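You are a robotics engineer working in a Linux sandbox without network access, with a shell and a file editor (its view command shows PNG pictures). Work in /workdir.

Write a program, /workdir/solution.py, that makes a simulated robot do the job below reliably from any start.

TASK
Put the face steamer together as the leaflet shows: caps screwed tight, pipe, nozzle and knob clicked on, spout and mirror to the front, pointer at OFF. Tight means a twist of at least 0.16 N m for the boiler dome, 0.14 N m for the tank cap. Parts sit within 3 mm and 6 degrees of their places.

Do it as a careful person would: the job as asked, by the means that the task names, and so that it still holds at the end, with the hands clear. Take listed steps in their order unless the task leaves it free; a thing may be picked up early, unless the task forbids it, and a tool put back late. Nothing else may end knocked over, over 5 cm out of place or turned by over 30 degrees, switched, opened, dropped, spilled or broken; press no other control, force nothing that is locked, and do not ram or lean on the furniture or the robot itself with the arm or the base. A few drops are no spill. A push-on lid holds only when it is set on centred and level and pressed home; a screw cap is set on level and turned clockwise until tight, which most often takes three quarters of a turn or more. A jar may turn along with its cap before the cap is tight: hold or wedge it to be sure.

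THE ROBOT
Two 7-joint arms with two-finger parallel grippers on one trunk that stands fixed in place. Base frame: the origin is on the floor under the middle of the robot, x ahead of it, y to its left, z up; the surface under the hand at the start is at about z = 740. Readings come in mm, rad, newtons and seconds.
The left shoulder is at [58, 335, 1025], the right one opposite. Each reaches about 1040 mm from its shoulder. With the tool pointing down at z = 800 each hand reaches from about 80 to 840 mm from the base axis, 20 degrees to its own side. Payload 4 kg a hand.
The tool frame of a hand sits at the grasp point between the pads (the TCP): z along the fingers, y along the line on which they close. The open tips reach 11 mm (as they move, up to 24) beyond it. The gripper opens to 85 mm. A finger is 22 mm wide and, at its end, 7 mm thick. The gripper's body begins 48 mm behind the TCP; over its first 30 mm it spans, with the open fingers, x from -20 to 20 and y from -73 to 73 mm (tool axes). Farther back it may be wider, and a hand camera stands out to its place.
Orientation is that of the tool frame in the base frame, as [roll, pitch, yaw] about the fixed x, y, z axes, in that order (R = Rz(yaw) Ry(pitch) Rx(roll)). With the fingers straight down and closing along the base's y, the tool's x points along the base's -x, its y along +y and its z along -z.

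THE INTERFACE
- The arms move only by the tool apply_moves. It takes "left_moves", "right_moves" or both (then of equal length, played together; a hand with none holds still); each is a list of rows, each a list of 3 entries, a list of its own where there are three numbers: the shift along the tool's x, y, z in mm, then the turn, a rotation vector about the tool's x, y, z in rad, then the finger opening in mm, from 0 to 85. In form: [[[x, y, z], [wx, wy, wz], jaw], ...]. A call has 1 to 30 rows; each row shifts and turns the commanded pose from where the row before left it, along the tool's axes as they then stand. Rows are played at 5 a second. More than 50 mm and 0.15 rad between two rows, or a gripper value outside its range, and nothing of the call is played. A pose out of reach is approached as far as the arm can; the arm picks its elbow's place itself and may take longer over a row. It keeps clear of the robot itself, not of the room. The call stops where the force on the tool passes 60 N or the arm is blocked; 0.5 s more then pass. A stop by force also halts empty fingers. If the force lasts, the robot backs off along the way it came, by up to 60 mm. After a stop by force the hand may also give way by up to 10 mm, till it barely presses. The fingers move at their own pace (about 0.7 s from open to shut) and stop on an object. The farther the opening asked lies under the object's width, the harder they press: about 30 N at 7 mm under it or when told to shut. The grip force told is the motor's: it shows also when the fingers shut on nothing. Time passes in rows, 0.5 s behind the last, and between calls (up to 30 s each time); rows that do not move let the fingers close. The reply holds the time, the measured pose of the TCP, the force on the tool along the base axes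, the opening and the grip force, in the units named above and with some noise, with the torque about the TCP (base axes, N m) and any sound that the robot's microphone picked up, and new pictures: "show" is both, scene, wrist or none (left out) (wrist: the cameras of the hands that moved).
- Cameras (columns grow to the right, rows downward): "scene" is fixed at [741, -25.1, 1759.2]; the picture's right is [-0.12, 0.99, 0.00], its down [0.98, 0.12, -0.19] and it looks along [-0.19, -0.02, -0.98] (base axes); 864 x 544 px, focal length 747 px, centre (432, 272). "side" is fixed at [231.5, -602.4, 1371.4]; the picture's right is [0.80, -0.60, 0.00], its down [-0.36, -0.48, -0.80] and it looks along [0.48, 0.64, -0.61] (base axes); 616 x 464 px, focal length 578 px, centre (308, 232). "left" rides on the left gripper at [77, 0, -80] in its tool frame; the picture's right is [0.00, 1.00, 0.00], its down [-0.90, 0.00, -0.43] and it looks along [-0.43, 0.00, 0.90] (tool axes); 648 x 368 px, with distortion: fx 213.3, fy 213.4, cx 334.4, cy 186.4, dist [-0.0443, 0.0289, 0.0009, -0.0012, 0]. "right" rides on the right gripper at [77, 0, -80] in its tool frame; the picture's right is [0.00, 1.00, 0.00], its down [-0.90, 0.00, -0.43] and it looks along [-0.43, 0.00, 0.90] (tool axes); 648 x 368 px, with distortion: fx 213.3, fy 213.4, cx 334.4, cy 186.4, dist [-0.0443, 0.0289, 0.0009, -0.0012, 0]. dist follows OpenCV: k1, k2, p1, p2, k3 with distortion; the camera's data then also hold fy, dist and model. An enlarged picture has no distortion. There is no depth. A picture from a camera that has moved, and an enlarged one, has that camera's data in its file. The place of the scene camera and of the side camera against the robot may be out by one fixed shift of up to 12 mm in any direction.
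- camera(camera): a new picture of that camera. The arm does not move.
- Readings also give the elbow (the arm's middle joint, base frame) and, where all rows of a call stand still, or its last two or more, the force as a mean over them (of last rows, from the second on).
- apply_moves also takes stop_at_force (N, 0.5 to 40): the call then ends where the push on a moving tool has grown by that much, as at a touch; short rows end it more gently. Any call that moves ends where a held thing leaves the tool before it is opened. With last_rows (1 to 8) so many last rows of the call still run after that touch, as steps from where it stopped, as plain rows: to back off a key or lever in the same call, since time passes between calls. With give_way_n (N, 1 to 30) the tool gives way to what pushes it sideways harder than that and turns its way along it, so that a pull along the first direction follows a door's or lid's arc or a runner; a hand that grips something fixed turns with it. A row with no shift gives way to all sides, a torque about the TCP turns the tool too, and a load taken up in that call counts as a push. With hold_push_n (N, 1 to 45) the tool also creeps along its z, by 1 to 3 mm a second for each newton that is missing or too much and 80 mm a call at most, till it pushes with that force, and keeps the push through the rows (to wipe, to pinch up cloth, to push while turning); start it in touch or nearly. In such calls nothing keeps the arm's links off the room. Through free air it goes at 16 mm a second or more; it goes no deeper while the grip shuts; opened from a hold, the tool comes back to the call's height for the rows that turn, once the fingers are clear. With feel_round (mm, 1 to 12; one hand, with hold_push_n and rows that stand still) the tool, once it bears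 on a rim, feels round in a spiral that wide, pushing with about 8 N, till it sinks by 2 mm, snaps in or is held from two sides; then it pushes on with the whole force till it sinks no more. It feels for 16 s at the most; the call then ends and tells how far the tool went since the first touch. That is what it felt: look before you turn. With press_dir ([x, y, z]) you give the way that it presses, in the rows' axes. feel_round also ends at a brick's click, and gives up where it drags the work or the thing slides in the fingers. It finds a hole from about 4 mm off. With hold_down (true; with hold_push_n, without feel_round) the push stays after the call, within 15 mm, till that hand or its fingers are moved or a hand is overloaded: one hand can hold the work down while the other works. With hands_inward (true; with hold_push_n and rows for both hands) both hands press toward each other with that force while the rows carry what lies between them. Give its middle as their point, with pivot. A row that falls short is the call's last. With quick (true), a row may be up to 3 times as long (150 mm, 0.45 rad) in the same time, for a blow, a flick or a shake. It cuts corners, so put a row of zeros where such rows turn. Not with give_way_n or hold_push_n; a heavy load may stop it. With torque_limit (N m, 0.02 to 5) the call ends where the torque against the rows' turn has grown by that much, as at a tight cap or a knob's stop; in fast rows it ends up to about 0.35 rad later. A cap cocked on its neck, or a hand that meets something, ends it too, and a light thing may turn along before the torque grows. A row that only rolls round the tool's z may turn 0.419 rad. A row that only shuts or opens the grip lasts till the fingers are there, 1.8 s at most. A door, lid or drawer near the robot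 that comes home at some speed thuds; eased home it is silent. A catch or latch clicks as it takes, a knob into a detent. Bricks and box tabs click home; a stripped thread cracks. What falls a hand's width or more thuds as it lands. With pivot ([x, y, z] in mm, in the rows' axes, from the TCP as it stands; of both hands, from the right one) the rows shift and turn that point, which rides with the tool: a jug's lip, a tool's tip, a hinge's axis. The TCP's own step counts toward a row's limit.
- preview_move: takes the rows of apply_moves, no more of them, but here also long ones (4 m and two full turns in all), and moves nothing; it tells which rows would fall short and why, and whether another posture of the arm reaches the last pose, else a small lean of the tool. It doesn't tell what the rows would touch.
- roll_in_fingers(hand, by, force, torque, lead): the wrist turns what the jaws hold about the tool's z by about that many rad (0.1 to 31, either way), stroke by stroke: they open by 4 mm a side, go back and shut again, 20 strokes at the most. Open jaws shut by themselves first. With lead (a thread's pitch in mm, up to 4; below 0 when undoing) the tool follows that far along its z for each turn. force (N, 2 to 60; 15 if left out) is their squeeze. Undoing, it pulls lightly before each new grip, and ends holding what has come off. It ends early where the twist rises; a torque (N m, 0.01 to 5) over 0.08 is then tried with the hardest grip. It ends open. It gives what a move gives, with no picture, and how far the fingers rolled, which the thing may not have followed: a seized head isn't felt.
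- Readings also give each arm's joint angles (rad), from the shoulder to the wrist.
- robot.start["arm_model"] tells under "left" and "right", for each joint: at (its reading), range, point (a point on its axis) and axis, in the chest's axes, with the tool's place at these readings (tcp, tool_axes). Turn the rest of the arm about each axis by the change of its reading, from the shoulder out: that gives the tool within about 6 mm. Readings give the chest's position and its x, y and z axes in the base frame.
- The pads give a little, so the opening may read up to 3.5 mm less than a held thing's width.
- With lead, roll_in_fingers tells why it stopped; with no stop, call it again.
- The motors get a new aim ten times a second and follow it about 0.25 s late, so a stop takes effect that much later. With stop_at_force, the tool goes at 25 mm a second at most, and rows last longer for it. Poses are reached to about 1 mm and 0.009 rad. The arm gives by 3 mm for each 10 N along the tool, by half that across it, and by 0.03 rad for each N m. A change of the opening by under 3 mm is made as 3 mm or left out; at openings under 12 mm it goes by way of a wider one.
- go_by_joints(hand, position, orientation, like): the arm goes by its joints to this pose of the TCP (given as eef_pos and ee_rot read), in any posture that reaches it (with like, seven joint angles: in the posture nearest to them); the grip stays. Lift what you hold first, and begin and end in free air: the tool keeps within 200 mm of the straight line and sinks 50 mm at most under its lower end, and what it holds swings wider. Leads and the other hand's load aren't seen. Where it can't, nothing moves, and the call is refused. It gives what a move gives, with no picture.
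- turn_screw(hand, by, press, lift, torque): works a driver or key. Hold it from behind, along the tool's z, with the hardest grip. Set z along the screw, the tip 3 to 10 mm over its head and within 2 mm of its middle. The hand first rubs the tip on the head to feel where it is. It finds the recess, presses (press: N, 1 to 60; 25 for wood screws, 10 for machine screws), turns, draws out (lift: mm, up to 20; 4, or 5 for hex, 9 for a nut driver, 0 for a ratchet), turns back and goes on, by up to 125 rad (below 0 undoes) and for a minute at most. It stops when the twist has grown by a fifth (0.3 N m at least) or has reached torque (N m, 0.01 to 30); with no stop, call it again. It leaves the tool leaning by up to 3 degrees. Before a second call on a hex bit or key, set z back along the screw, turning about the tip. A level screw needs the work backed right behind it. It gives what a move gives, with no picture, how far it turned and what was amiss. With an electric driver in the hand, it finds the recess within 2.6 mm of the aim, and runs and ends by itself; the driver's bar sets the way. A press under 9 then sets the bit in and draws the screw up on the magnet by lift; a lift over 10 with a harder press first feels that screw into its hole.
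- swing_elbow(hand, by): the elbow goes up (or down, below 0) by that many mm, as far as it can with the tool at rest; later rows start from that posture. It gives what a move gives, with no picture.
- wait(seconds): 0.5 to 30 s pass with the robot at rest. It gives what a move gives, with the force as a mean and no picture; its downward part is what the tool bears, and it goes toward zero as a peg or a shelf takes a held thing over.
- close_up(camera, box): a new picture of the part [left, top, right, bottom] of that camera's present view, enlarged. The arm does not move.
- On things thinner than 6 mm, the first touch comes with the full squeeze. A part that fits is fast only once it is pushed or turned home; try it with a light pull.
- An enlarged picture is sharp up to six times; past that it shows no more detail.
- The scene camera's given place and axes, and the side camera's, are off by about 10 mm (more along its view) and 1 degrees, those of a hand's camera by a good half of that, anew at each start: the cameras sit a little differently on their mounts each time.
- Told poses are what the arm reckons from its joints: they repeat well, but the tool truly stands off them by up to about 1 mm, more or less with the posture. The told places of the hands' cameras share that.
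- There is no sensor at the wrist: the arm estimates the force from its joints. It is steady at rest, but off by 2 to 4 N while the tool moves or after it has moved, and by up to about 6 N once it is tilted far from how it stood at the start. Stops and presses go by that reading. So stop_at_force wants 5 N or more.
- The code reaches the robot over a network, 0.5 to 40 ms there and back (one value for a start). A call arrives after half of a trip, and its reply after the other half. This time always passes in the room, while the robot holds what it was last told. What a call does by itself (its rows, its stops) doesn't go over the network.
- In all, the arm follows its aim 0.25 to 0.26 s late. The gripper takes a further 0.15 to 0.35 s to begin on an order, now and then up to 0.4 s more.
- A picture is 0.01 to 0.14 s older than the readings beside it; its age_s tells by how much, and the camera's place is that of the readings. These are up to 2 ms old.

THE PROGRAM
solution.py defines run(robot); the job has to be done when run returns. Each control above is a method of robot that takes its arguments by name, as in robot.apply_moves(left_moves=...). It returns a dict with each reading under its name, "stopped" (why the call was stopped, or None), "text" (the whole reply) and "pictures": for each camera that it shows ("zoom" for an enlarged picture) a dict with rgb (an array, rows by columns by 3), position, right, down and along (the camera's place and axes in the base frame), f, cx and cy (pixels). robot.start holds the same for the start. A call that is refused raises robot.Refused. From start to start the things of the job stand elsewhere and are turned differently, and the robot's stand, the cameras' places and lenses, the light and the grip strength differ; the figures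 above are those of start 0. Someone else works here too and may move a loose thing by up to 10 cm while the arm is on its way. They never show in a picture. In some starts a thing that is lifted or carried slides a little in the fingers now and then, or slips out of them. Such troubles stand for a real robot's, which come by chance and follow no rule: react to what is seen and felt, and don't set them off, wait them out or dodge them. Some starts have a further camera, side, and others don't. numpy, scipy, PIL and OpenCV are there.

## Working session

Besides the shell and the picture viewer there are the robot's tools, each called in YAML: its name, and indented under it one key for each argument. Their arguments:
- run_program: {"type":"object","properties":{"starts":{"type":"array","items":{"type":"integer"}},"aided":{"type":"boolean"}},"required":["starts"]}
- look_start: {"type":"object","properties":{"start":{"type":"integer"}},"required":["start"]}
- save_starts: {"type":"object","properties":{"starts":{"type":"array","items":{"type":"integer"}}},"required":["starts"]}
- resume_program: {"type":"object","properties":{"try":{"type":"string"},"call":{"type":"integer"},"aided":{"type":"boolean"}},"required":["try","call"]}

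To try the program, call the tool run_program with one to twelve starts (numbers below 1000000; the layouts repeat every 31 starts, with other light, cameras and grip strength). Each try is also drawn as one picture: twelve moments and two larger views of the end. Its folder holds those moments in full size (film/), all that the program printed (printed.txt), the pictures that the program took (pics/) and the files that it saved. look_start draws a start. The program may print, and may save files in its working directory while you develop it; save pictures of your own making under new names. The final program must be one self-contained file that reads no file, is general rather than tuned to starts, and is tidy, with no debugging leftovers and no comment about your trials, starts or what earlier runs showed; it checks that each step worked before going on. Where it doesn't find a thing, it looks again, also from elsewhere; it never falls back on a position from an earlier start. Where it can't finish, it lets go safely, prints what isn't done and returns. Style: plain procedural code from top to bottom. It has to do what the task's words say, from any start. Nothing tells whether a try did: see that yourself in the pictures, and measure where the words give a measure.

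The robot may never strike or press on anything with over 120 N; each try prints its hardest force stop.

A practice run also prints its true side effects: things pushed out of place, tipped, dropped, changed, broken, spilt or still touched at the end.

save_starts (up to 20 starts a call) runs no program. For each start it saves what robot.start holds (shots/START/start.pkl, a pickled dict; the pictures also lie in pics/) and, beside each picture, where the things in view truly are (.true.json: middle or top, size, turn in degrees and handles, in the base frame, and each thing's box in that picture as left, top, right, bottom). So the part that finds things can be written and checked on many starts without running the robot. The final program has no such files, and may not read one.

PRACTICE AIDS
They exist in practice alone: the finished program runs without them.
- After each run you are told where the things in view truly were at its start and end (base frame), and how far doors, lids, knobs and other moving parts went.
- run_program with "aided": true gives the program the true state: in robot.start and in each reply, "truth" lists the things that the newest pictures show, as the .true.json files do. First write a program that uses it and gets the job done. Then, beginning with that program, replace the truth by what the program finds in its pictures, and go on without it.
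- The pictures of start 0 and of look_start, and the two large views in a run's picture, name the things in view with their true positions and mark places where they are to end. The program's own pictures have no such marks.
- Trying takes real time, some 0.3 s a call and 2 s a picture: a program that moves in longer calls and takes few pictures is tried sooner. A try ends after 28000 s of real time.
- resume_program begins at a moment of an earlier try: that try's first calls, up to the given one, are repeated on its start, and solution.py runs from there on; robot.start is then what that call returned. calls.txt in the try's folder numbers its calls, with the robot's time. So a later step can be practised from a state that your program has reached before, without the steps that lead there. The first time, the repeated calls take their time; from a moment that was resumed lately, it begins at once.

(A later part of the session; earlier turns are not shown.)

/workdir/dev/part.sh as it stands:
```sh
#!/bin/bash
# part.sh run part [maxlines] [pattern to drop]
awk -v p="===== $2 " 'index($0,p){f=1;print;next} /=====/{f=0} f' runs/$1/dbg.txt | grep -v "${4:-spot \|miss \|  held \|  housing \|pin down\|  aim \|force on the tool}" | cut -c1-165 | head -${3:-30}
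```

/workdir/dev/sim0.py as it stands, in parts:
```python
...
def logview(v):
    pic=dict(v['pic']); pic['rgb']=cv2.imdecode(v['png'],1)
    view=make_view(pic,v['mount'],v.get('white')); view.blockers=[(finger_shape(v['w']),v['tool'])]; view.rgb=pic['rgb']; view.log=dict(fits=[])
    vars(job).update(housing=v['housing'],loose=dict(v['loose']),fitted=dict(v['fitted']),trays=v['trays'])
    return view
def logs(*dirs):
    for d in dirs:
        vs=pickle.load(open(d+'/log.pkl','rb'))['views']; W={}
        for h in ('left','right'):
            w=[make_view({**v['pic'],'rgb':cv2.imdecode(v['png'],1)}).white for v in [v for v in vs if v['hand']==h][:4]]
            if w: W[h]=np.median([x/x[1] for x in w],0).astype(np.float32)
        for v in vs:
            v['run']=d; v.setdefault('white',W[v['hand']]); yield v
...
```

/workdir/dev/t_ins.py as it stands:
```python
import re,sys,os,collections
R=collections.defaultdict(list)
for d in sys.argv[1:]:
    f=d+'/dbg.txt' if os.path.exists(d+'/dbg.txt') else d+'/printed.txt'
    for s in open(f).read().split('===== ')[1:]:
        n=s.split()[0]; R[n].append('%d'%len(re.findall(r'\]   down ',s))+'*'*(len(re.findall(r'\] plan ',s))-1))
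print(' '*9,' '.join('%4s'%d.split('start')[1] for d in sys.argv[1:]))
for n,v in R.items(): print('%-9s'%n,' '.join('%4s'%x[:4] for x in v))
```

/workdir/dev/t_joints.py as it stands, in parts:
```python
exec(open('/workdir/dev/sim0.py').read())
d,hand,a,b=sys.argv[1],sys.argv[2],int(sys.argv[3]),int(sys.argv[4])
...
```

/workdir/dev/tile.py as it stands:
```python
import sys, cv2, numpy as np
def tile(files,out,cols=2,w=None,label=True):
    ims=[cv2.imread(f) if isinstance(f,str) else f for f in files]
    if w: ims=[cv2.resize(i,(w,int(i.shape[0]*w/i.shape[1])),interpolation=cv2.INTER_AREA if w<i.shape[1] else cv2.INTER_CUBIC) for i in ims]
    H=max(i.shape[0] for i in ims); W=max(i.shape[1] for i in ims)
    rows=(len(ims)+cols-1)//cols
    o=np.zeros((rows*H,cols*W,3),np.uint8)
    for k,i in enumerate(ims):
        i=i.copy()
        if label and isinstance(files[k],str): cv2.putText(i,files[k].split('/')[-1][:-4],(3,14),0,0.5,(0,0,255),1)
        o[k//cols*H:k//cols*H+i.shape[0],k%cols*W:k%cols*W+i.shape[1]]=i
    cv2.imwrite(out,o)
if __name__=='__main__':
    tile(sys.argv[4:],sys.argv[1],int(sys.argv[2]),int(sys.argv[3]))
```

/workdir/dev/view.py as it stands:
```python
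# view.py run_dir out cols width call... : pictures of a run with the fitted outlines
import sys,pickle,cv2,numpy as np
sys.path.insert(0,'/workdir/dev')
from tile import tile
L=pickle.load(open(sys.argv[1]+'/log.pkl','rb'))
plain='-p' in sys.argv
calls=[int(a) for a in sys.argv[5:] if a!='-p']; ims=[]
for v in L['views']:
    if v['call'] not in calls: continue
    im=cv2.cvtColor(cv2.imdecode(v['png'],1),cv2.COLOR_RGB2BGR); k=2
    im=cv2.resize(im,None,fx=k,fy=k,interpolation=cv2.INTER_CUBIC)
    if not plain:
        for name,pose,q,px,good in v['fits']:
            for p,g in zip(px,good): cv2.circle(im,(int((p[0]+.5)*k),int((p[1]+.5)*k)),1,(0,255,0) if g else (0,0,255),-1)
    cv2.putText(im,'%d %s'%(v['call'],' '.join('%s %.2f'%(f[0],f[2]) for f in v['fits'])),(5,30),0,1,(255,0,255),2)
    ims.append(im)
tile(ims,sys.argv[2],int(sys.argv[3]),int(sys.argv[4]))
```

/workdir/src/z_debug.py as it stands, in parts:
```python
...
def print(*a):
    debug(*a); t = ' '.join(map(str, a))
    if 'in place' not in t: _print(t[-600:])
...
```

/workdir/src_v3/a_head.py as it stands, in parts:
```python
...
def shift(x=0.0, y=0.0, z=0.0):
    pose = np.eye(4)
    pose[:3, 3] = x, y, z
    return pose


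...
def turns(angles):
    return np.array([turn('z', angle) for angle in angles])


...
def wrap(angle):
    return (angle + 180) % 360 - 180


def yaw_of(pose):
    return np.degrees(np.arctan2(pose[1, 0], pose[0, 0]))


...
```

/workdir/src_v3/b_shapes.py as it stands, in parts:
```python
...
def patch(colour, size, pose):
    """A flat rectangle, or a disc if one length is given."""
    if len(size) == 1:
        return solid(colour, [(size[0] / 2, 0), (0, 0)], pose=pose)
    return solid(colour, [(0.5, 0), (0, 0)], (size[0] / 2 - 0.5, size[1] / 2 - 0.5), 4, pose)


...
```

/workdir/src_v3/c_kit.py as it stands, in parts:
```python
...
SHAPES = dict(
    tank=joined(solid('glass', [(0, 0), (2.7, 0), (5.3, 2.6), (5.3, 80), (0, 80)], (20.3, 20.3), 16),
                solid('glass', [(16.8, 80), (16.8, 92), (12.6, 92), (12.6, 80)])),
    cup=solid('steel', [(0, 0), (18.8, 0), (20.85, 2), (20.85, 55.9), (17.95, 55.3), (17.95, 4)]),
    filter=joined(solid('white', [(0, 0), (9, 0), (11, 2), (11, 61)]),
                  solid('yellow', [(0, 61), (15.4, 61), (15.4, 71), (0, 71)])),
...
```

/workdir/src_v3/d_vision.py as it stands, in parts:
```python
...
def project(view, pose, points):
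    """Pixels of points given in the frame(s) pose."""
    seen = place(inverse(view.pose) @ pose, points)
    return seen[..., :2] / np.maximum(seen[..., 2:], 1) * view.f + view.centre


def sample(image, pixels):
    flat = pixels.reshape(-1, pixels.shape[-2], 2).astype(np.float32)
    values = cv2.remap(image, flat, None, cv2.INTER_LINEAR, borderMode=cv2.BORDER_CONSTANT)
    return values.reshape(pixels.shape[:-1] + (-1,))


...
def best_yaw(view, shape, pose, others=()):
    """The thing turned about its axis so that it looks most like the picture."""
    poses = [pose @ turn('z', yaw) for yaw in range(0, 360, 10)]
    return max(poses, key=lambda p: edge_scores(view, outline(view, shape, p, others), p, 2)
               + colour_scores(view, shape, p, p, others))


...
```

View /tmp/k.png

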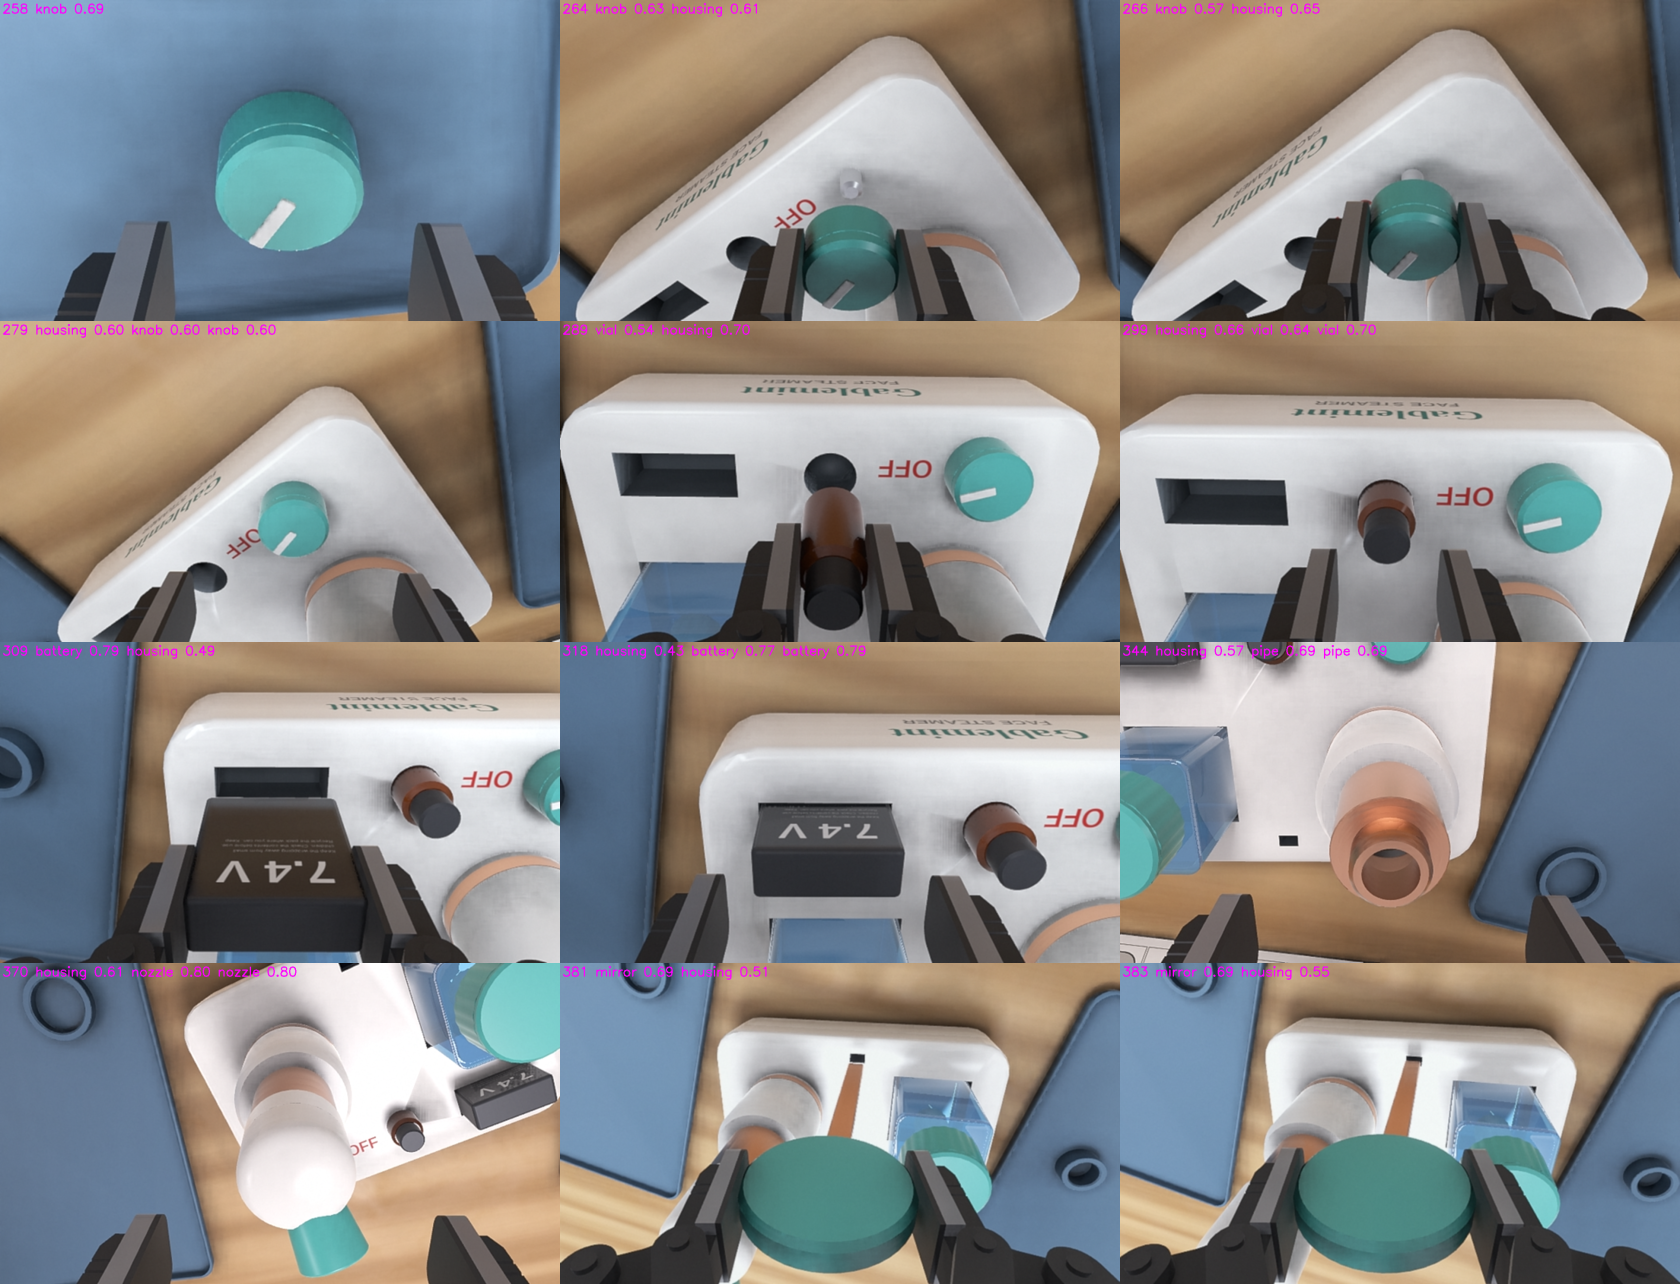

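```bash
cd /workdir && cat dev/sim0.py; ls runs | sed 's/_.*//' | uniq -c | tr '\n' ' '; du -sh runs; df -h /workdir | tail -1; nproc
```

```text
import pickle,sys,glob,json,time
for f in sorted(glob.glob('/workdir/src/[a-y]_*.py')): exec(compile(open(f).read(),f,'exec'))
np.set_printoptions(precision=2,suppress=True,linewidth=190)
def debug(*a): pass
OLD=dict(cucumber='chunk',nozzle='head',filter='cartridge',battery='pack')
def load(s):
    st=pickle.load(open(f'/workdir/shots/{s}/start.pkl','rb')); T={}; trays=[]
    for f in glob.glob(f'/workdir/shots/{s}/pics/*.true.json'):
        for t in json.load(open(f))['things']:
            if 'size' in t: T[t['name']]=t
    def pose(t):
        c=np.array(t['centre'],float); c[2]=t['foot_top_z'][0] if 'foot_top_z' in t else c[2]-t['size'][2]/2; return shift(*c)@turn('z',t['yaw'])
    L={n.split()[-1]:pose(t) for n,t in T.items()}
    vars(job).update(robot=Record(start=st),readings=dict(st),housing=L['housing'],trays=[pose(t) for n,t in T.items() if n.endswith('tray')],
        loose={n:L[OLD.get(n,n)]@shift(y=10*(n=='nozzle')) for n in PARTS if OLD.get(n,n) in L},fitted={},traces={},missing=[],alarms=[],snapped=False)
    job.arms=[make_arm('left',1),make_arm('right',-1)]
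def logview(v):
    pic=dict(v['pic']); pic['rgb']=cv2.imdecode(v['png'],1)
    view=make_view(pic,v['mount'],v.get('white')); view.blockers=[(finger_shape(v['w']),v['tool'])]; view.rgb=pic['rgb']; view.log=dict(fits=[])
    vars(job).update(housing=v['housing'],loose=dict(v['loose']),fitted=dict(v['fitted']),trays=v['trays'])
    return view
def logs(*dirs):
    for d in dirs:
        vs=pickle.load(open(d+'/log.pkl','rb'))['views']; W={}
        for h in ('left','right'):
            w=[make_view({**v['pic'],'rgb':cv2.imdecode(v['png'],1)}).white for v in [v for v in vs if v['hand']==h][:4]]
            if w: W[h]=np.median([x/x[1] for x in w],0).astype(np.float32)
        for v in vs:
            v['run']=d; v.setdefault('white',W[v['hand']]); yield v
def debug_fit(*a): pass
def truth_error(*a): return ''

exec([b for b in open('/workdir/src/z_debug.py').read().split('def ') if b.startswith('debug_plan')][0].join(['def ','']))
      1 002       1 003       1 004       1 005       1 006       1 007       1 008       8 009       1 010       2 011       1 012       4 013       4 014       8 015       2 016      12 017       8 018       8 019      12 020 6.9G	runs
/dev/vda        252G  8.5G   73G  11% /
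2
```

```bash
cd /workdir && export OMP_NUM_THREADS=1 && cat > dev/t_knob.py <<'E'
exec(open('/workdir/dev/sim0.py').read())
POINTER=patch('white', (12.5, 2.9), shift(6.1, 0, 17.85))
marks=np.array([(x,y,17.85) for x in np.arange(3,12.1,1) for y in (-1,0,1)])
def read_pointer(view, pose):
    poses = pose @ turns(range(0, 360, 2))
    redness = sample(view.hues, project(view, poses, marks))[..., 0].mean(axis=1)
    return poses[redness.argmax()], redness.max()-np.median(redness)
for d in sys.argv[1:]:
    out=[]
    for v in logs(d):
        f=[f for f in v['fits'] if f[0]=='knob']
        if not f or f[0][2]<0.3: continue
        view=logview(v); pose=f[0][1]
        p,c=read_pointer(view,pose); t=v['truth'].get('knob')
        p2=best_yaw(view,SHAPES['knob'],pose)
        out.append('%d:%s%.0f(%.1f)%s'%(v['call'],'h'*(v['held']=='knob'),wrap(yaw_of(p)-yaw_of(pose)),c,'t%.0f'%wrap(t['yaw']-yaw_of(pose)) if t else ''))
    print(d[5:],' '.join(out),flush=True)
E
python3 dev/t_knob.py runs/020_start14[0-3] runs/020_start12[4-8] runs/017_*
```

```text
020_start140 159:4(1.0) 337:2(1.0) 339:0(1.1) 345:h-2(0.8) 347:h-2(0.9) 360:0(1.1)
020_start141 32:-2(1.1) 103:0(1.0) 291:0(1.1) 293:-2(1.1) 299:h-2(0.9) 301:h-2(0.9) 306:h-2(0.9) 308:h-2(0.9) 313:h-2(0.9) 317:0(1.2)
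020_start142 29:10(1.2) 258:10(1.1) 260:0(1.1) 266:h-2(0.8) 268:h-2(0.9) 273:h-2(0.9) 282:0(1.1)
020_start143 29:18(1.2) 78:20(1.0) 256:18(1.0) 258:16(1.1) 264:h16(0.6) 266:h16(0.6) 279:14(1.2)
020_start124 29:0(0.9) 167:0(1.0) 365:-2(1.1) 367:-2(1.1) 373:h-2(0.8) 375:h-2(0.8) 380:h-2(0.9) 384:-2(1.1)
020_start125 71:8(1.0) 247:4(1.2) 249:0(1.3) 255:h0(1.1) 257:h0(1.0) 262:h0(1.0) 271:2(1.1)
020_start127 84:0(1.0) 290:0(1.0) 292:0(1.1) 298:h-2(0.7) 300:h-2(0.6) 305:h-2(0.6) 307:h-2(0.6) 312:h-2(0.6) 314:h-2(0.6) 319:h-2(0.6) 324:h-2(0.6) 329:h-2(0.6) 342:0(1.2)
020_start128 29:2(1.1) 79:4(1.0) 253:2(1.1) 259:0(1.2) 261:0(1.2) 263:0(0.5) 265:0(1.2) 267:0(1.3) 273:h0(1.0) 275:h0(1.0) 288:2(1.1)
017_start63 29:8(0.8)t9 75:8(1.0)t8 251:6(1.1)t8 253:0(1.2)t-0 259:h0(1.0)t-1 261:h0(1.1)t-0 271:0(1.3)t0
017_start65 298:0(1.0)t2 300:-2(1.1)t1 306:h-4(0.6)t-1 308:h-4(0.6)t-1 312:h-4(0.5)t-1 315:h-4(0.6)t-1 317:h-4(0.6)t-1 323:h-4(0.5)t-1 325:h-4(0.6)t-1 329:h-4(0.4)t0 333:h-4(0.5)t-0 337:h-4(0.5)t0 344:0(1.2)t1
017_start66 28:-2(1.0)t-1 234:-2(1.0)t-1 236:-2(1.0)t0 242:h-2(0.7)t0 244:h-2(0.8)t-0 246:h-2(0.8)t-0 256:0(1.1)t0
017_start70 267:0(1.2)t-0 269:0(1.2)t0 271:0(1.3)t-0 277:h0(1.2)t-1 279:h0(1.2)t-0 289:0(1.0)t1
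017_start71 30:4(1.1)t7 77:6(1.0)t6 227:2(1.0)t5 229:0(1.1)t1 235:h-2(0.7)t0 237:h-2(0.6)t0 241:h-2(0.6)t-0 248:0(1.2)t-0
017_start72 27:6(0.8)t5 68:4(1.0)t4
017_start73 29:2(0.8)t2 81:2(1.0)t1 275:0(1.0)t1 277:-2(1.0)t-0 283:h-2(0.7)t-2 285:h-2(0.7)t-2 289:h-2(0.7)t-2 292:h-2(0.7)t-2 302:-2(1.2)t-1
017_start74 233:-2(1.3)t-1 235:-2(1.1)t-1 237:-2(1.1)t1 243:h-2(0.9)t0 245:h-2(0.9)t1 249:h-2(0.9)t0 256:0(1.2)t1
017_start75 149:6(1.0)t6 315:4(1.1)t5 317:0(1.1)t1 323:h-2(0.7)t-1 325:h-2(0.8)t-1 329:h-2(0.6)t-1 336:-2(1.2)t-2
017_start76 30:10(0.8)t9 95:6(1.0)t8 253:4(1.1)t7 255:-2(1.1)t0 261:h-2(0.7)t-2 263:h-2(0.7)t-1 267:h-2(0.6)t-1 270:h-2(0.7)t-1 272:h-2(0.7)t-1 278:h-2(0.7)t-1 280:h-2(0.7)t-1 284:h-2(0.7)t-1 288:h-2(0.7)t-0 292:h-2(0.7)t-0 296:h-2(0.7)t-1 300:h-2(0.7)t-0 304:h-2(0.7)t0 307:h-2(0.7)t1 311:h-4(0.7)t-1 315:h-2(0.7)t-0 325:0(1.2)t1
017_start77 29:0(1.1)t1 76:0(1.0)t1 246:0(1.2)t1 248:0(1.3)t-1 254:h0(1.0)t-0 256:h2(1.0)t-1 266:2(0.9)t-0
017_start78 29:2(1.2)t3 254:0(1.0)t2 256:-2(1.1)t1 262:h-2(0.8)t-0 264:h-2(0.8)t0 268:h-2(0.9)t-1 275:0(1.1)t1
```

```bash
cd /workdir && for s in 127 132; do dev/part.sh 020_start$s knob 50 "  held \|force on the tool\|chose"; done; python3 dev/t_ins.py runs/020_* 2>&1 | tail -30
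```

```text
[288 497] ===== knob real 1062 cpu 33
[288 497] plan knob right cost 3.0 w 28.0 lean 8 tilt 0->0 tool -8/-0->-8/0 wind 10->70 bend 59->67  
[292 504]   hover 0.59 [-0.   -0.04  0.15  0.02 -0.    0.58] 
[295 509]   grip 27.60 31.70 [ 0.45  0.31 -0.15 -0.2  -0.   -0.09]
[298 514]   housing pushed? 0.37 0.55 [ 0.08  1.   -0.05 -0.   -0.    0.18]
[298 514]   housing 0.55 [ 0.08  1.   -0.05 -0.   -0.    0.18]
[300 516]   housing 0.61 [ 0.04  0.37 -0.08 -0.    0.   -0.  ]
[301 517]   aim [ 0.05  0.01 18.71  0.03 -0.21 -0.03]
[304 520]   down [ 0.09 -0.53  7.09 -0.17  0.1   0.39] [-1.6, -1.2, 1.2]
[307 521]   housing 0.62 [ 0.08  0.09 -0.07 -0.    0.   -0.03]
[308 522]   aim [-0.   -0.37 18.97 -0.03 -0.13 -0.06]
[311 526]   down [-0.01 -1.12  6.28  0.04 -0.41 -0.08] [-0.2, -1.3, 0.8]
[314 527]   housing 0.62 [ 0.05  0.04 -0.12 -0.   -0.    0.02]
[315 528]   aim [ 0.21  0.29 18.86  0.02 -0.19  0.22]
[318 531]   down [ 0.08  0.63  8.36  0.02 -0.19  0.16] [-2.5, -0.4, 0.8]
[323 535]   down [-0.55 -0.    8.2   0.17 -0.03 -0.13] [0.8, -0.3, 0.2]
[328 539]   down [-0.53 -0.58  7.67  0.04 -0.1  -0.25] [-1.0, -1.7, 2.8]
[333 543]   down [-0.26 -1.18  1.5   0.16  0.06 -0.1 ] [0.0, -1.2, 6.8]
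[337 550]    ! heard: snap
[337 550]   press [-0.13  0.8   0.07 -0.42 -0.19  0.11] [-5.5, -5.5, 23.0]
[342 554]   housing 0.58 [-0.09 -0.45 -0.42  0.01 -0.    0.03]
[342 554]   check 0.54/0.55 [ 0.33 -0.63 -0.17  0.45  0.44 -0.18] [ 0.07 -1.04  0.46  0.29  0.74 -0.15] 
[342 554] The knob is in place.
[285 496] ===== knob real 1090 cpu 31
[285 496] plan knob right cost 6.7 w 28.0 lean -12 tilt 0->0 tool 12/0->12/0 wind 105->198 bend 70->59  
[290 510]   hover 0.70 [ 0.1  -0.01 -0.13 -0.01  0.01  4.11] 
[293 515]   grip 28.10 42.50 [ 0.5  -0.19 -0.42  0.    0.09  0.08]
[295 521]    miss [-1.84 -0.38  0.92 -0.06  0.11 -0.27] [0.698, 1.007, 0.014, 0.857, 0.054, 1.073, -0.293]
[296 521]   housing 0.55 [ 0.54  0.04  0.2   0.01  0.02 -0.21]
[298 523]   housing 0.59 [ 0.13  0.17 -0.23  0.01  0.01 -0.12]
[299 524]   aim [ 0.35 -0.14 19.03 -0.43 -0.01 -0.03]
[302 527]   down [-0.22 -0.33  5.43 -0.48 -0.04 -0.03] [-1.3, -0.3, 0.6]
[305 528]   housing 0.65 [-0.07 -0.09 -0.18  0.02  0.02 -0.04]
[306 530]   aim [-0.67  0.07 18.33  0.15  0.02 -0.1 ]
[309 533]   down [-0.19  0.21  5.71 -0.24  0.12  0.37] [-2.4, -2.5, 10.1]
[311 534]   housing 0.51 [ 0.08 -0.16 -0.19  0.03  0.02  0.02]
[313 535]   housing 0.59 [ 0.19 -0.05  0.14  0.02  0.02  0.01]
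[314 536]   aim [-0.02  0.13 18.42  0.13  0.03  0.03]
[317 540]   down [ 0.06  0.29  5.41  0.04 -0.16 -0.05] [-0.1, -0.8, 1.0]
[322 544]   down [-0.61 -0.1   6.28 -0.04 -0.   -0.2 ] [-2.3, -1.5, 1.3]
[327 548]   down [-0.45 -0.12  0.26  0.08  0.12  0.05] [-0.9, -0.3, 4.0]
[331 555]    ! heard: snap
[331 555]   press [ 1.92 -0.23  1.36 -0.17  0.6   0.38] [-5.1, -5.4, 17.3]
[336 559]   housing 0.64 [-0.23 -0.04 -0.42  0.03  0.02  0.02]
[336 559]   check 0.42/0.43 [-0.02  0.02 -0.2   0.25 -0.06  0.2 ] [-0.02  0.2  -0.06  0.78 -0.2   0.59] 
[336 559] The knob is in place.
           124  125  127  128  132  135  138  139  140  141  142  143
cup          2    1    1    1    1    1    1    1    1    1    1    1
tank       15*    1    3    2    7    1    1    2  15*    7    4    2
filter       1    1    1    1    1    1    1    1    1    1    1    1
ring         1   1*    1    1    1    1  1**    1    1    1    1    1
basket       1    1    1    1    1    1    1    1    1    1    1    1
cucumber     1    1    1    1    1    1    2    1    1    1    1    1
dome         1    1    1    1    1    1    1    1    1    2    1    1
cap          1    1    1    1    1    1   1*    1    1    1    1    1
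knob         1    1    6   1*    5    1    1    1    1    2    1    1
vial         1    1    1    2    1    1    1    1    2    1    1    1
battery      2    2    1    1    1    1    2    1    5    1    1    1
pipe         1    1    1    1    1    1    1    1    1    1    1    1
nozzle    2***    1    1    1    1    1    1    1    1    1    1    1
mirror       1    1    1    1   1*   1*    1    1   1*    1    1    1
```

```bash
cd /workdir && for s in 124 140; do dev/part.sh 020_start$s tank 62 "force on the tool\|  held "; done
```

```text
[57 107] ===== tank real 236 cpu 22
[57 107] plan tank right cost 1.4 w 51.6 lean 0 tilt 0->0 tool 0/0->0/0 wind 95->27 bend 42->76  
[62 120]   hover 0.34 [-0.38  0.17  0.17  0.03  0.03 -0.24] 
[65 126]   grip 51.80 37.20 [ 0.98  0.25  0.95 -0.21  0.19  0.1 ]
[67 131]    miss [-1.42 -0.8  -0.26  0.11  0.1   0.2 ] [0.265, 1.093, -0.66, 0.679, 0.572, 1.489, 2.449]
[68 131]        chose 0.53 w 51.80 
[68 131]   housing 0.62 [ 1.3   0.18 -0.27 -0.   -0.01  0.14]
[70 133]        chose 0.52 w 51.80 
[70 133]   housing 0.58 [ 0.13  0.02 -0.35 -0.   -0.01  0.1 ]
[71 134]   aim [ 0.85 -0.25 28.77 -0.18 -0.28  0.02]
[74 137]   down [-0.87 -0.35 20.08 -0.01  0.29 -0.1 ] [-1.3, 0.3, 0.4]
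[76 138]        chose 0.53 w 51.80 
[76 138]   housing 0.61 [-0.01 -0.09  0.02  0.   -0.01  0.03]
[77 139]   aim [ 0.13  0.5  29.27  0.01  0.27 -0.12]
[80 143]   down [ 0.55 -0.06 18.46  0.12 -0.13  0.06] [-1.3, 0.2, -1.4]
[82 144]        chose 0.53 w 51.80 
[82 144]   housing 0.58 [ 0.06  0.04  0.12  0.01 -0.    0.07]
[83 145]   aim [ 0.42  0.14 28.5   0.17  0.06  0.06]
[86 148]   down [-2.35  0.43 20.31  0.11  0.35  0.  ] [-0.9, 1.1, 1.2]
[90 151]   down [ 0.05 -1.24 20.5   0.11  0.06  0.12] [0.1, 0.4, 0.3]
[94 155]   down [ 1.1  -1.16 20.6  -0.24 -0.23 -0.28] [-0.6, 0.0, 0.5]
[98 159]   down [ 1.86  0.06 20.2   0.17 -0.28  0.12] [-0.9, 0.7, 0.0]
[102 162]   down [ 0.61  0.95 20.7   0.17  0.06 -0.34] [-0.4, 0.2, 1.1]
[106 166]   down [-0.94 -0.07 20.21 -0.06  0.35  0.18] [-0.1, 0.2, 0.2]
[108 167]        chose 0.52 w 51.80 
[108 167]   housing 0.61 [-0.36 -0.01  0.07  0.   -0.    0.  ]
[109 168]   aim [ 0.4   0.45 28.58  0.03 -0.32  0.17]
[112 171]   down [-3.44  0.65 20.4   0.15  0.43 -0.06] [-0.3, 0.1, 0.8]
[116 175]   down [-1.33 -2.56 20.29 -0.19  0.14 -0.01] [-0.5, 0.3, 0.2]
[120 178]   down [ 0.55 -2.48 20.29 -0.08  0.08 -0.01] [-1.7, -1.0, 0.3]
[124 182]   down [ 1.77 -0.82 20.19  0.03 -0.03 -0.  ] [-0.4, -0.9, 0.4]
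[128 186]   down [ 0.52  1.46 20.29  0.03 -0.03 -0.06] [-1.3, 0.0, 0.5]
[132 190]   down [-2.12  1.45 20.39  0.15  0.09  0.51] [-0.9, 0.0, 0.8]
[135 195]        chose 0.59 w 51.80 
[137 199]   set down [-0.35 -0.27 -0.26  0.11  0.23  0.12]
[146 216]   pin down tank 0.39/0 0.17/174 0.11/60 0.08/117 0.39/0 0.39/0 0.07/151 0.09/115 0.39/0 0.39/0 0.15/30 0.40/0 0.29/180 0.29/180 0.39/0
[146 216] inspect tank [ 519.14 -300.88  744.  ] score 0.40 [ 519.37 -301.47  743.45] 
[146 216] plan tank right cost 2.5 w 51.6 lean 0 tilt 0->0 tool -0/0->0/0 wind 95->117 bend 42->76  
[150 232]   hover 0.35 [-0.17 -0.2   0.36  0.05 -0.01 -0.21] 
[153 238]   grip 51.80 37.60 [ 0.54 -0.78 -0.25  0.14 -0.2  -0.07]
[155 243]    miss [ 0.33 -0.94 -0.36  0.07  0.08 -0.2 ] [0.354, 1.04, -0.316, 0.693, 0.274, 1.442, 1.0]
[156 243]        chose 0.57 w 51.80 
[156 243]   housing 0.95 [ 0.29 -0.29 -0.    0.    0.   -0.06]
[158 244]        chose 0.56 w 51.80 
[158 244]   housing 0.96 [ 0.08  0.05 -0.06  0.    0.   -0.03]
[159 246]   aim [-0.19  0.24 29.19 -0.16 -0.09  0.01]
[162 250]   down [-0.46  0.11  0.29  0.12  0.21  0.01] [0.8, -0.1, 2.1]
[165 252]   housing 0.93 [-0.13  0.1   0.13  0.   -0.    0.02]
[165 252]   check 0.34/0.34 [-0.35 -0.2   0.69  0.05 -0.11  0.01] [-0.4  -0.37  0.85  0.   -0.08  0.05] 
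[165 252] The tank is in place.
[49 101] ===== tank real 226 cpu 20
[49 101] plan tank right cost 1.1 w 51.6 lean 0 tilt 0->0 tool -0/0->0/0 wind 88->18 bend 46->72  
[51 111]    miss [-0.43 -0.52  1.05  0.1  -0.22 -0.21] [-0.246, 0.552, -0.208, 1.66, 0.138, 0.946, 1.501]
[54 114]   hover 0.35 [ 0.1   0.09  0.29 -0.01  0.01 -0.31] 
[57 120]   grip 52.00 43.30 [-0.02  0.18 -0.21  0.07 -0.21  0.03]
[59 125]    miss [ 0.82 -0.3  -1.27  0.02 -0.19 -0.05] [0.154, 1.002, -0.548, 0.843, 0.468, 1.386, 2.616]
[60 125]        chose 0.48 w 52.00 
[60 125]   housing 0.64 [0.86 0.68 0.16 0.01 0.01 0.18]
[62 127]        chose 0.50 w 52.00 
[62 127]   housing 0.62 [0.22 0.1  0.19 0.02 0.01 0.07]
[63 128]   aim [-0.68 -0.81 29.31  0.09  0.24 -0.25]
[66 131]   down [-0.11 -0.23 19.01  0.09  0.12 -0.25] [0.1, -2.0, 0.4]
[68 132]        chose 0.50 w 52.00 
[68 132]   housing 0.63 [-0.07 -0.05 -0.19  0.02  0.01  0.04]
[69 133]   aim [ 0.23  0.79 28.52  0.06  0.17  0.25]
[72 136]   down [-1.25  0.08 19.82  0.    0.28 -0.15] [-1.8, -1.9, 1.6]
[74 137]        chose 0.49 w 52.00 
[74 137]   housing 0.62 [ 0.17 -0.04  0.11  0.02  0.01 -0.02]
[75 138]   aim [-0.16 -0.49 28.72 -0.23 -0.06  0.2 ]
[78 141]   down [-2.13 -0.28 19.72 -0.11  0.46 -0.26] [-1.5, -0.4, 1.8]
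[82 145]   down [-1.02 -1.11 20.02 -0.11  0.12  0.2 ] [-1.9, -2.1, 1.8]
[86 148]   down [ 0.37 -1.5  20.12 -0.05  0.12  0.2 ] [-0.2, -2.1, 1.0]
[90 152]   down [ 1.17  0.52 19.61 -0.11 -0.29  0.02] [-2.1, 0.0, 3.6]
[94 156]   down [-0.21  1.69 19.92  0.07  0.12 -0.09] [-1.4, -1.7, 1.3]
[98 160]   down [-0.03  0.96 19.71  0.36 -0.06  0.08] [0.0, -2.6, 2.9]
[100 161]        chose 0.49 w 52.00 
[100 161]   housing 0.64 [-0.21 -0.27 -0.33  0.02  0.01 -0.01]
[101 162]   aim [-0.08 -0.22 28.95 -0.13  0.11  0.04]
[104 165]   down [-2.73 -0.05 20.05 -0.01  0.23 -0.02] [0.1, -0.5, 1.2]
[108 169]   down [-2.34 -1.74 20.15 -0.13  0.34 -0.08] [1.0, -1.9, 0.6]
[112 172]   down [-0.03 -2.03 20.35 -0.06  0.17 -0.02] [-0.6, -0.2, -0.4]
[116 176]   down [ 1.62 -0.99 20.05 -0.13  0.17  0.09] [-1.5, -0.2, 3.0]
[120 180]   down [-0.16  1.87 19.95  0.16  0.23 -0.02] [0.0, -1.3, 2.4]
[124 183]   down [-0.39  1.67 20.15 -0.01 -0.06  0.09] [-1.1, -0.9, 1.7]
[126 189]    miss [ 0.75 -0.71 -0.11  0.09 -0.21  0.09] [-0.23, 0.646, -0.197, 1.607, 0.159, 0.906, 1.477]
[127 189]        chose 0.58 w 52.00 
[129 192]   set down [-0.33 -0.07 -0.05  0.16  0.15 -0.11]
[135 204]    miss [ 0.53 -0.53 -0.86 -0.38 -0.06  0.13] [-0.175, 0.562, -0.222, 1.525, 0.138, 1.063, 1.389]
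[137 208]    miss [ 0.69  0.02  0.74  0.02 -0.17 -0.35] [-0.024, 0.63, 0.126, 1.386, -0.082, 1.134, 0.241]
[138 208]   pin down tank 0.27/180 0.38/0 0.14/168 0.06/149 0.38/0 0.38/0 0.27/180 0.07/123 0.38/0 0.38/0 0.14/30 0.14/113 0.27/180 0.28/180 0.38/0
[138 208] inspect tank [ 551.94 -383.88  744.  ] score 0.38 [ 552.1  -383.91  743.26] 
[138 208] plan tank right cost 1.7 w 51.6 lean 0 tilt 0->0 tool 0/0->0/0 wind 88->107 bend 45->72  
[139 223]    miss [ 0.56  0.11 -0.85 -0.17 -0.18  0.31] [-0.26, 0.548, -0.225, 1.662, 0.145, 0.941, 1.482]
[142 226]   hover 0.34 [-0.28  0.1   0.54 -0.02  0.02 -0.14] 
[145 232]   grip 52.00 43.10 [-1.02 -0.09  0.47  0.3   0.09  0.16]
[147 237]    miss [ 0.48 -1.21  1.29  0.02 -0.32 -0.12] [0.257, 0.969, -0.232, 0.834, 0.195, 1.36, 1.178]
[148 237]        chose 0.54 w 52.00 
[148 237]   housing 0.93 [ 0.32  0.44  0.15  0.    0.   -0.1 ]
[150 239]        chose 0.54 w 52.00 
[150 239]   housing 0.95 [ 0.02 -0.14  0.1   0.    0.   -0.03]
[151 240]   aim [ 0.   -0.52 28.99  0.32  0.02  0.08]
[154 244]   down [ 0.14  0.25 -0.12  0.15  0.02 -0.2 ] [-0.7, 0.5, 4.7]
[157 246]   housing 0.90 [-0.03  0.05 -0.19  0.    0.02 -0.02]
[157 246]   check 0.36/0.32 [ 0.01  0.55  0.49  0.25 -0.01 -0.18] [ 0.38  0.31  0.29  0.2  -0.25 -0.41] 
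[157 246] The tank is in place.
```

```bash
cd /workdir && dev/part.sh 020_start124 nozzle 70; dev/part.sh 020_start141 tank 40 "force on the tool\|  held "
```

```text
[454 740] ===== nozzle real 1705 cpu 49
[454 740] plan nozzle left cost 5.0 w 42.0 lean 0 tilt 0->0 tool 0/-0->0/0 wind 122->176 bend 50->84  
[458 749]   hover 0.75 [ 0.17  0.18  0.11 -0.   -0.    0.29] 
[461 755]   grip 41.80 36.30 [-0.01  0.16 -0.31  0.38  0.23  0.02]
[464 760]        chose 0.76 w 41.80 
[466 762]        chose 0.78 w 41.80 
[470 766]   down [-0.2   0.03  7.28 -0.05  0.35 -0.14] [-0.9, 1.7, -1.8]
[471 766]        chose 0.77 w 41.80 
[473 769]    ! heard: thud
[475 774]   press [-0.    0.59 16.78  0.02  0.    0.18] [-1.4, 1.9, 1.3]
[480 778]   check 0.02/0.02 [-0.32 -1.06  0.65  0.46  0.09  0.7 ] [-0.68 -0.9   1.69 -1.88 -2.86  5.4 ] 
[483 785]   check 0.01/0.02 [ 0.67  0.19 -0.05 -0.27  0.67  5.  ] [ 1.46 -3.79 -0.01  4.44  0.66 -2.96] 
[485 790]   check 0.00/0.00 [-0.96 -0.06  0.68  0.24 -0.31  0.79] [ 0.24 -1.17  9.61  6.54 -2.77  2.39] 
[487 793]   check 0.00/0.01 [-0.45  0.29  0.44  0.19 -0.2   0.57] [-1.03 -0.52  6.08 -0.96 -0.8   0.83] 
[495 810] inspect nozzle [424. 184. 740.] score 0.40 [420.44 184.56 782.45] 
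[495 810] plan nozzle right cost 16.1 w 42.0 lean 125 tilt 167->90 tool 45/10->-35/-0 wind 17->139 bend 36->71 staged 
[500 835]   hover 0.83 [-0.01 -0.14  0.07  0.25  0.05  0.04] 
[503 841]   grip 41.80 37.10 [-0.54 -0.2   0.37 -0.08 -0.09 -0.09]
[506 847]        chose 0.70 w 41.80 
[508 851]   set down [-0.13  0.35 -0.65 -0.09  0.05 -0.18]
[517 872] inspect nozzle [421.11  33.82 740.  ] score 0.20 [466.58  42.39 761.53] 
[525 899] inspect nozzle [456.  56. 740.] score 0.71 [447.27  77.87 761.3 ] 
[525 899] plan nozzle right cost 22.3 w 62.0 lean 85 tilt 93->90 tool 8/-10->5/-0 wind 95->15 bend 64->50 staged 
[530 923]   hover 0.75 [ 0.45  0.28 -0.06  0.15 -0.77 -0.15] 
[533 929]   grip 60.80 36.40 [ 0.25 -0.18 -0.81  0.02  0.08  0.36]
[536 935]        chose 0.60 w 60.80 
[538 939]   set down [-0.34 -0.95  1.    0.08  0.03 -0.06]
[547 960] inspect nozzle [421.11  33.82 740.  ] score 0.66 [398.08  27.72 761.04] 
[547 960] plan nozzle left cost 13.3 w 62.0 lean 35 tilt 93->0 tool 56/-10->-35/0 wind 16->144 bend 87->61 staged 
[551 979]   hover 0.83 [-0.13 -0.21 -0.13  0.04  0.09  0.32] 
[554 986]   grip 61.20 36.40 [ 0.45 -0.31 -0.48  0.04 -0.03 -0.14]
[557 992]        chose 0.59 w 61.20 
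[559 996]   set down [ 0.41  0.3  -0.61  0.32  0.25 -0.17]
[568 1013] inspect nozzle [421.11  33.82 740.  ] score 0.66 [420.6   32.43 739.77] 
[568 1013] plan nozzle left cost 0.7 w 42.0 lean 0 tilt 0->0 tool -0/0->0/0 wind 38->44 bend 37->84  
[572 1030]   hover 0.66 [-0.07 -0.04  0.24  0.04 -0.03  0.03] 
[575 1036]   grip 41.80 36.90 [-0.18 -0.1   0.32  0.06  0.27 -0.08]
[578 1041]        chose 0.75 w 41.80 
[580 1043]        chose 0.78 w 41.80 
[584 1047]   down [-0.45 -0.09  5.78  0.11 -0.05  0.19] [-1.9, 0.5, 1.1]
[585 1047]        chose 0.77 w 41.80 
[589 1055]    ! heard: snap
[589 1055]   press [ 0.32 -0.58  0.08  0.49 -0.63  0.01] [-5.4, 2.7, 19.7]
[594 1059]   check 0.75/0.75 [-0.16  0.21  0.27  0.17 -0.32  0.41] [-0.13  0.23  0.32  0.22 -0.37  0.43] 
[594 1059] The nozzle is in place.
[53 114] ===== tank real 223 cpu 21
[53 114] plan tank right cost 1.5 w 51.6 lean 0 tilt 0->0 tool 0/0->0/0 wind 88->29 bend 47->78  
[58 127]   hover 0.39 [-0.11  0.02  0.09 -0.    0.04 -0.25] 
[61 133]   grip 52.10 26.10 [-0.07  0.27 -0.16 -0.48  0.07 -0.11]
[63 138]    miss [-0.74  0.38  1.59  0.38  0.16  0.33] [0.281, 1.115, -0.576, 0.595, 0.508, 1.515, 2.463]
[64 138]        chose 0.45 w 52.10 
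[64 138]   housing 0.66 [0.36 0.99 0.15 0.01 0.   0.24]
[66 140]        chose 0.46 w 52.10 
[66 140]   housing 0.67 [ 0.09  0.3  -0.14  0.01 -0.    0.11]
[67 141]   aim [ 0.09 -0.31 29.34 -0.08  0.15  0.16]
[70 144]   down [-0.17  0.43 19.63  0.44  0.04 -0.3 ] [0.8, 0.4, 1.4]
[72 145]        chose 0.47 w 52.10 
[72 145]   housing 0.68 [ 0.04 -0.13  0.05  0.01 -0.    0.04]
[73 146]   aim [-0.54  0.74 28.04  0.37  0.04  0.22]
[76 149]   down [-1.05  1.33 19.94  0.37  0.33 -0.36] [1.6, -0.9, 0.8]
[78 150]        chose 0.47 w 52.10 
[78 150]   housing 0.67 [ 0.09 -0.21 -0.28  0.01 -0.    0.03]
[79 151]   aim [-0.26 -0.05 28.87  0.21 -0.08  0.16]
[82 154]   down [-2.51 -0.6  20.18 -0.19  0.26 -0.41] [2.2, -0.7, 0.6]
[86 158]   down [-0.66 -1.2  20.07  0.04 -0.03 -0.01] [1.3, -1.0, 0.8]
[90 162]   down [-0.42 -1.63 19.88 -0.47  0.09 -0.01] [1.4, 0.2, 0.0]
[94 166]   down [ 1.02 -0.58 20.27  0.04 -0.2  -0.01] [0.7, 0.2, 1.8]
[98 170]   down [ 0.58  0.44  0.37  0.16 -0.14 -0.01] [-0.1, 1.5, 3.6]
[101 173]   housing 0.76 [-0.16  0.26  0.16  0.    0.   -0.1 ]
[101 173]   check 0.30/0.27 [ 0.69  0.13  0.67  0.02 -0.    0.14] [ 0.84  0.73  0.76  0.47 -0.11  0.19] 
[101 173] The tank is in place.
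```

```bash
cd /workdir && export OMP_NUM_THREADS=1 && python3 dev/view.py runs/020_start124 /tmp/k.png 3 640 68 70 158 466 471 585; grep -n "" runs/020_start124/calls.txt | sed -n 468,477p | cut -c1-250;  sed -n '/^\[466 /,/^\[476 /p' runs/020_start124/dbg.txt | cut -c1-200 | head -20
```

```text
468:468 763.6 s apply_moves
469:469 764.3 s apply_moves
470:470 765.8 s apply_moves
471:471 765.8 s close_up
472:472 767.1 s apply_moves
473:473 768.6 s apply_moves
474:474 770.1 s apply_moves
475:475 773.9 s apply_moves
476:476 774.6 s apply_moves
477:477 775.3 s apply_moves
[466 762]   held 0.77 [-0.04  0.06 -0.06 -0.03  0.12  0.11]
[466 762]   held 0.78 [ 0.01  0.06 -0.16 -0.02 -0.02  0.15]
[466 762]        chose 0.78 w 41.80 
[466 762]   housing 0.56 [ 0.2   0.05  0.17  0.01 -0.   -0.06]
[467 763]   aim [-0.1  -0.4  22.67 -0.26 -0.12 -0.08]
[470 766]    ! stopped in row 5 (left hand): the force on the tool changed by as much as was asked
[470 766]   down [-0.2   0.03  7.28 -0.05  0.35 -0.14] [-0.9, 1.7, -1.8]
[471 766]   held 0.71 [-0.16  0.    0.07  0.   -0.69 -0.  ]
[471 766]   held 0.77 [-0.44 -0.01  0.25 -0.06 -1.11 -0.  ]
[471 766]        chose 0.77 w 41.80 
[473 769]    ! heard: thud
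[475 774]   press [-0.    0.59 16.78  0.02  0.    0.18] [-1.4, 1.9, 1.3]
[480 778]   housing 0.62 [ 0.11  0.16  0.03  0.01 -0.   -0.04]
[480 778]   check 0.02/0.02 [-0.32 -1.06  0.65  0.46  0.09  0.7 ] [-0.68 -0.9   1.69 -1.88 -2.86  5.4 ] 
[482 785]    miss [-0.82 -0.1   1.27  0.21  0.11 -0.31] [0.293, 0.82, -0.424, 0.738, 0.304, 1.627, 2.632]
[483 785]   housing 0.58 [-0.06 -0.29 -0.   -0.   -0.01  0.05]
[483 785]   check 0.01/0.02 [ 0.67  0.19 -0.05 -0.27  0.67  5.  ] [ 1.46 -3.79 -0.01  4.44  0.66 -2.96] 
[485 790]   housing 0.74 [ 0.46  1.17  0.   -0.   -0.   -0.02]
[485 790]   check 0.00/0.00 [-0.96 -0.06  0.68  0.24 -0.31  0.79] [ 0.24 -1.17  9.61  6.54 -2.77  2.39] 
[487 793]   housing 0.68 [-0.17 -1.01 -0.23  0.   -0.    0.01]
```

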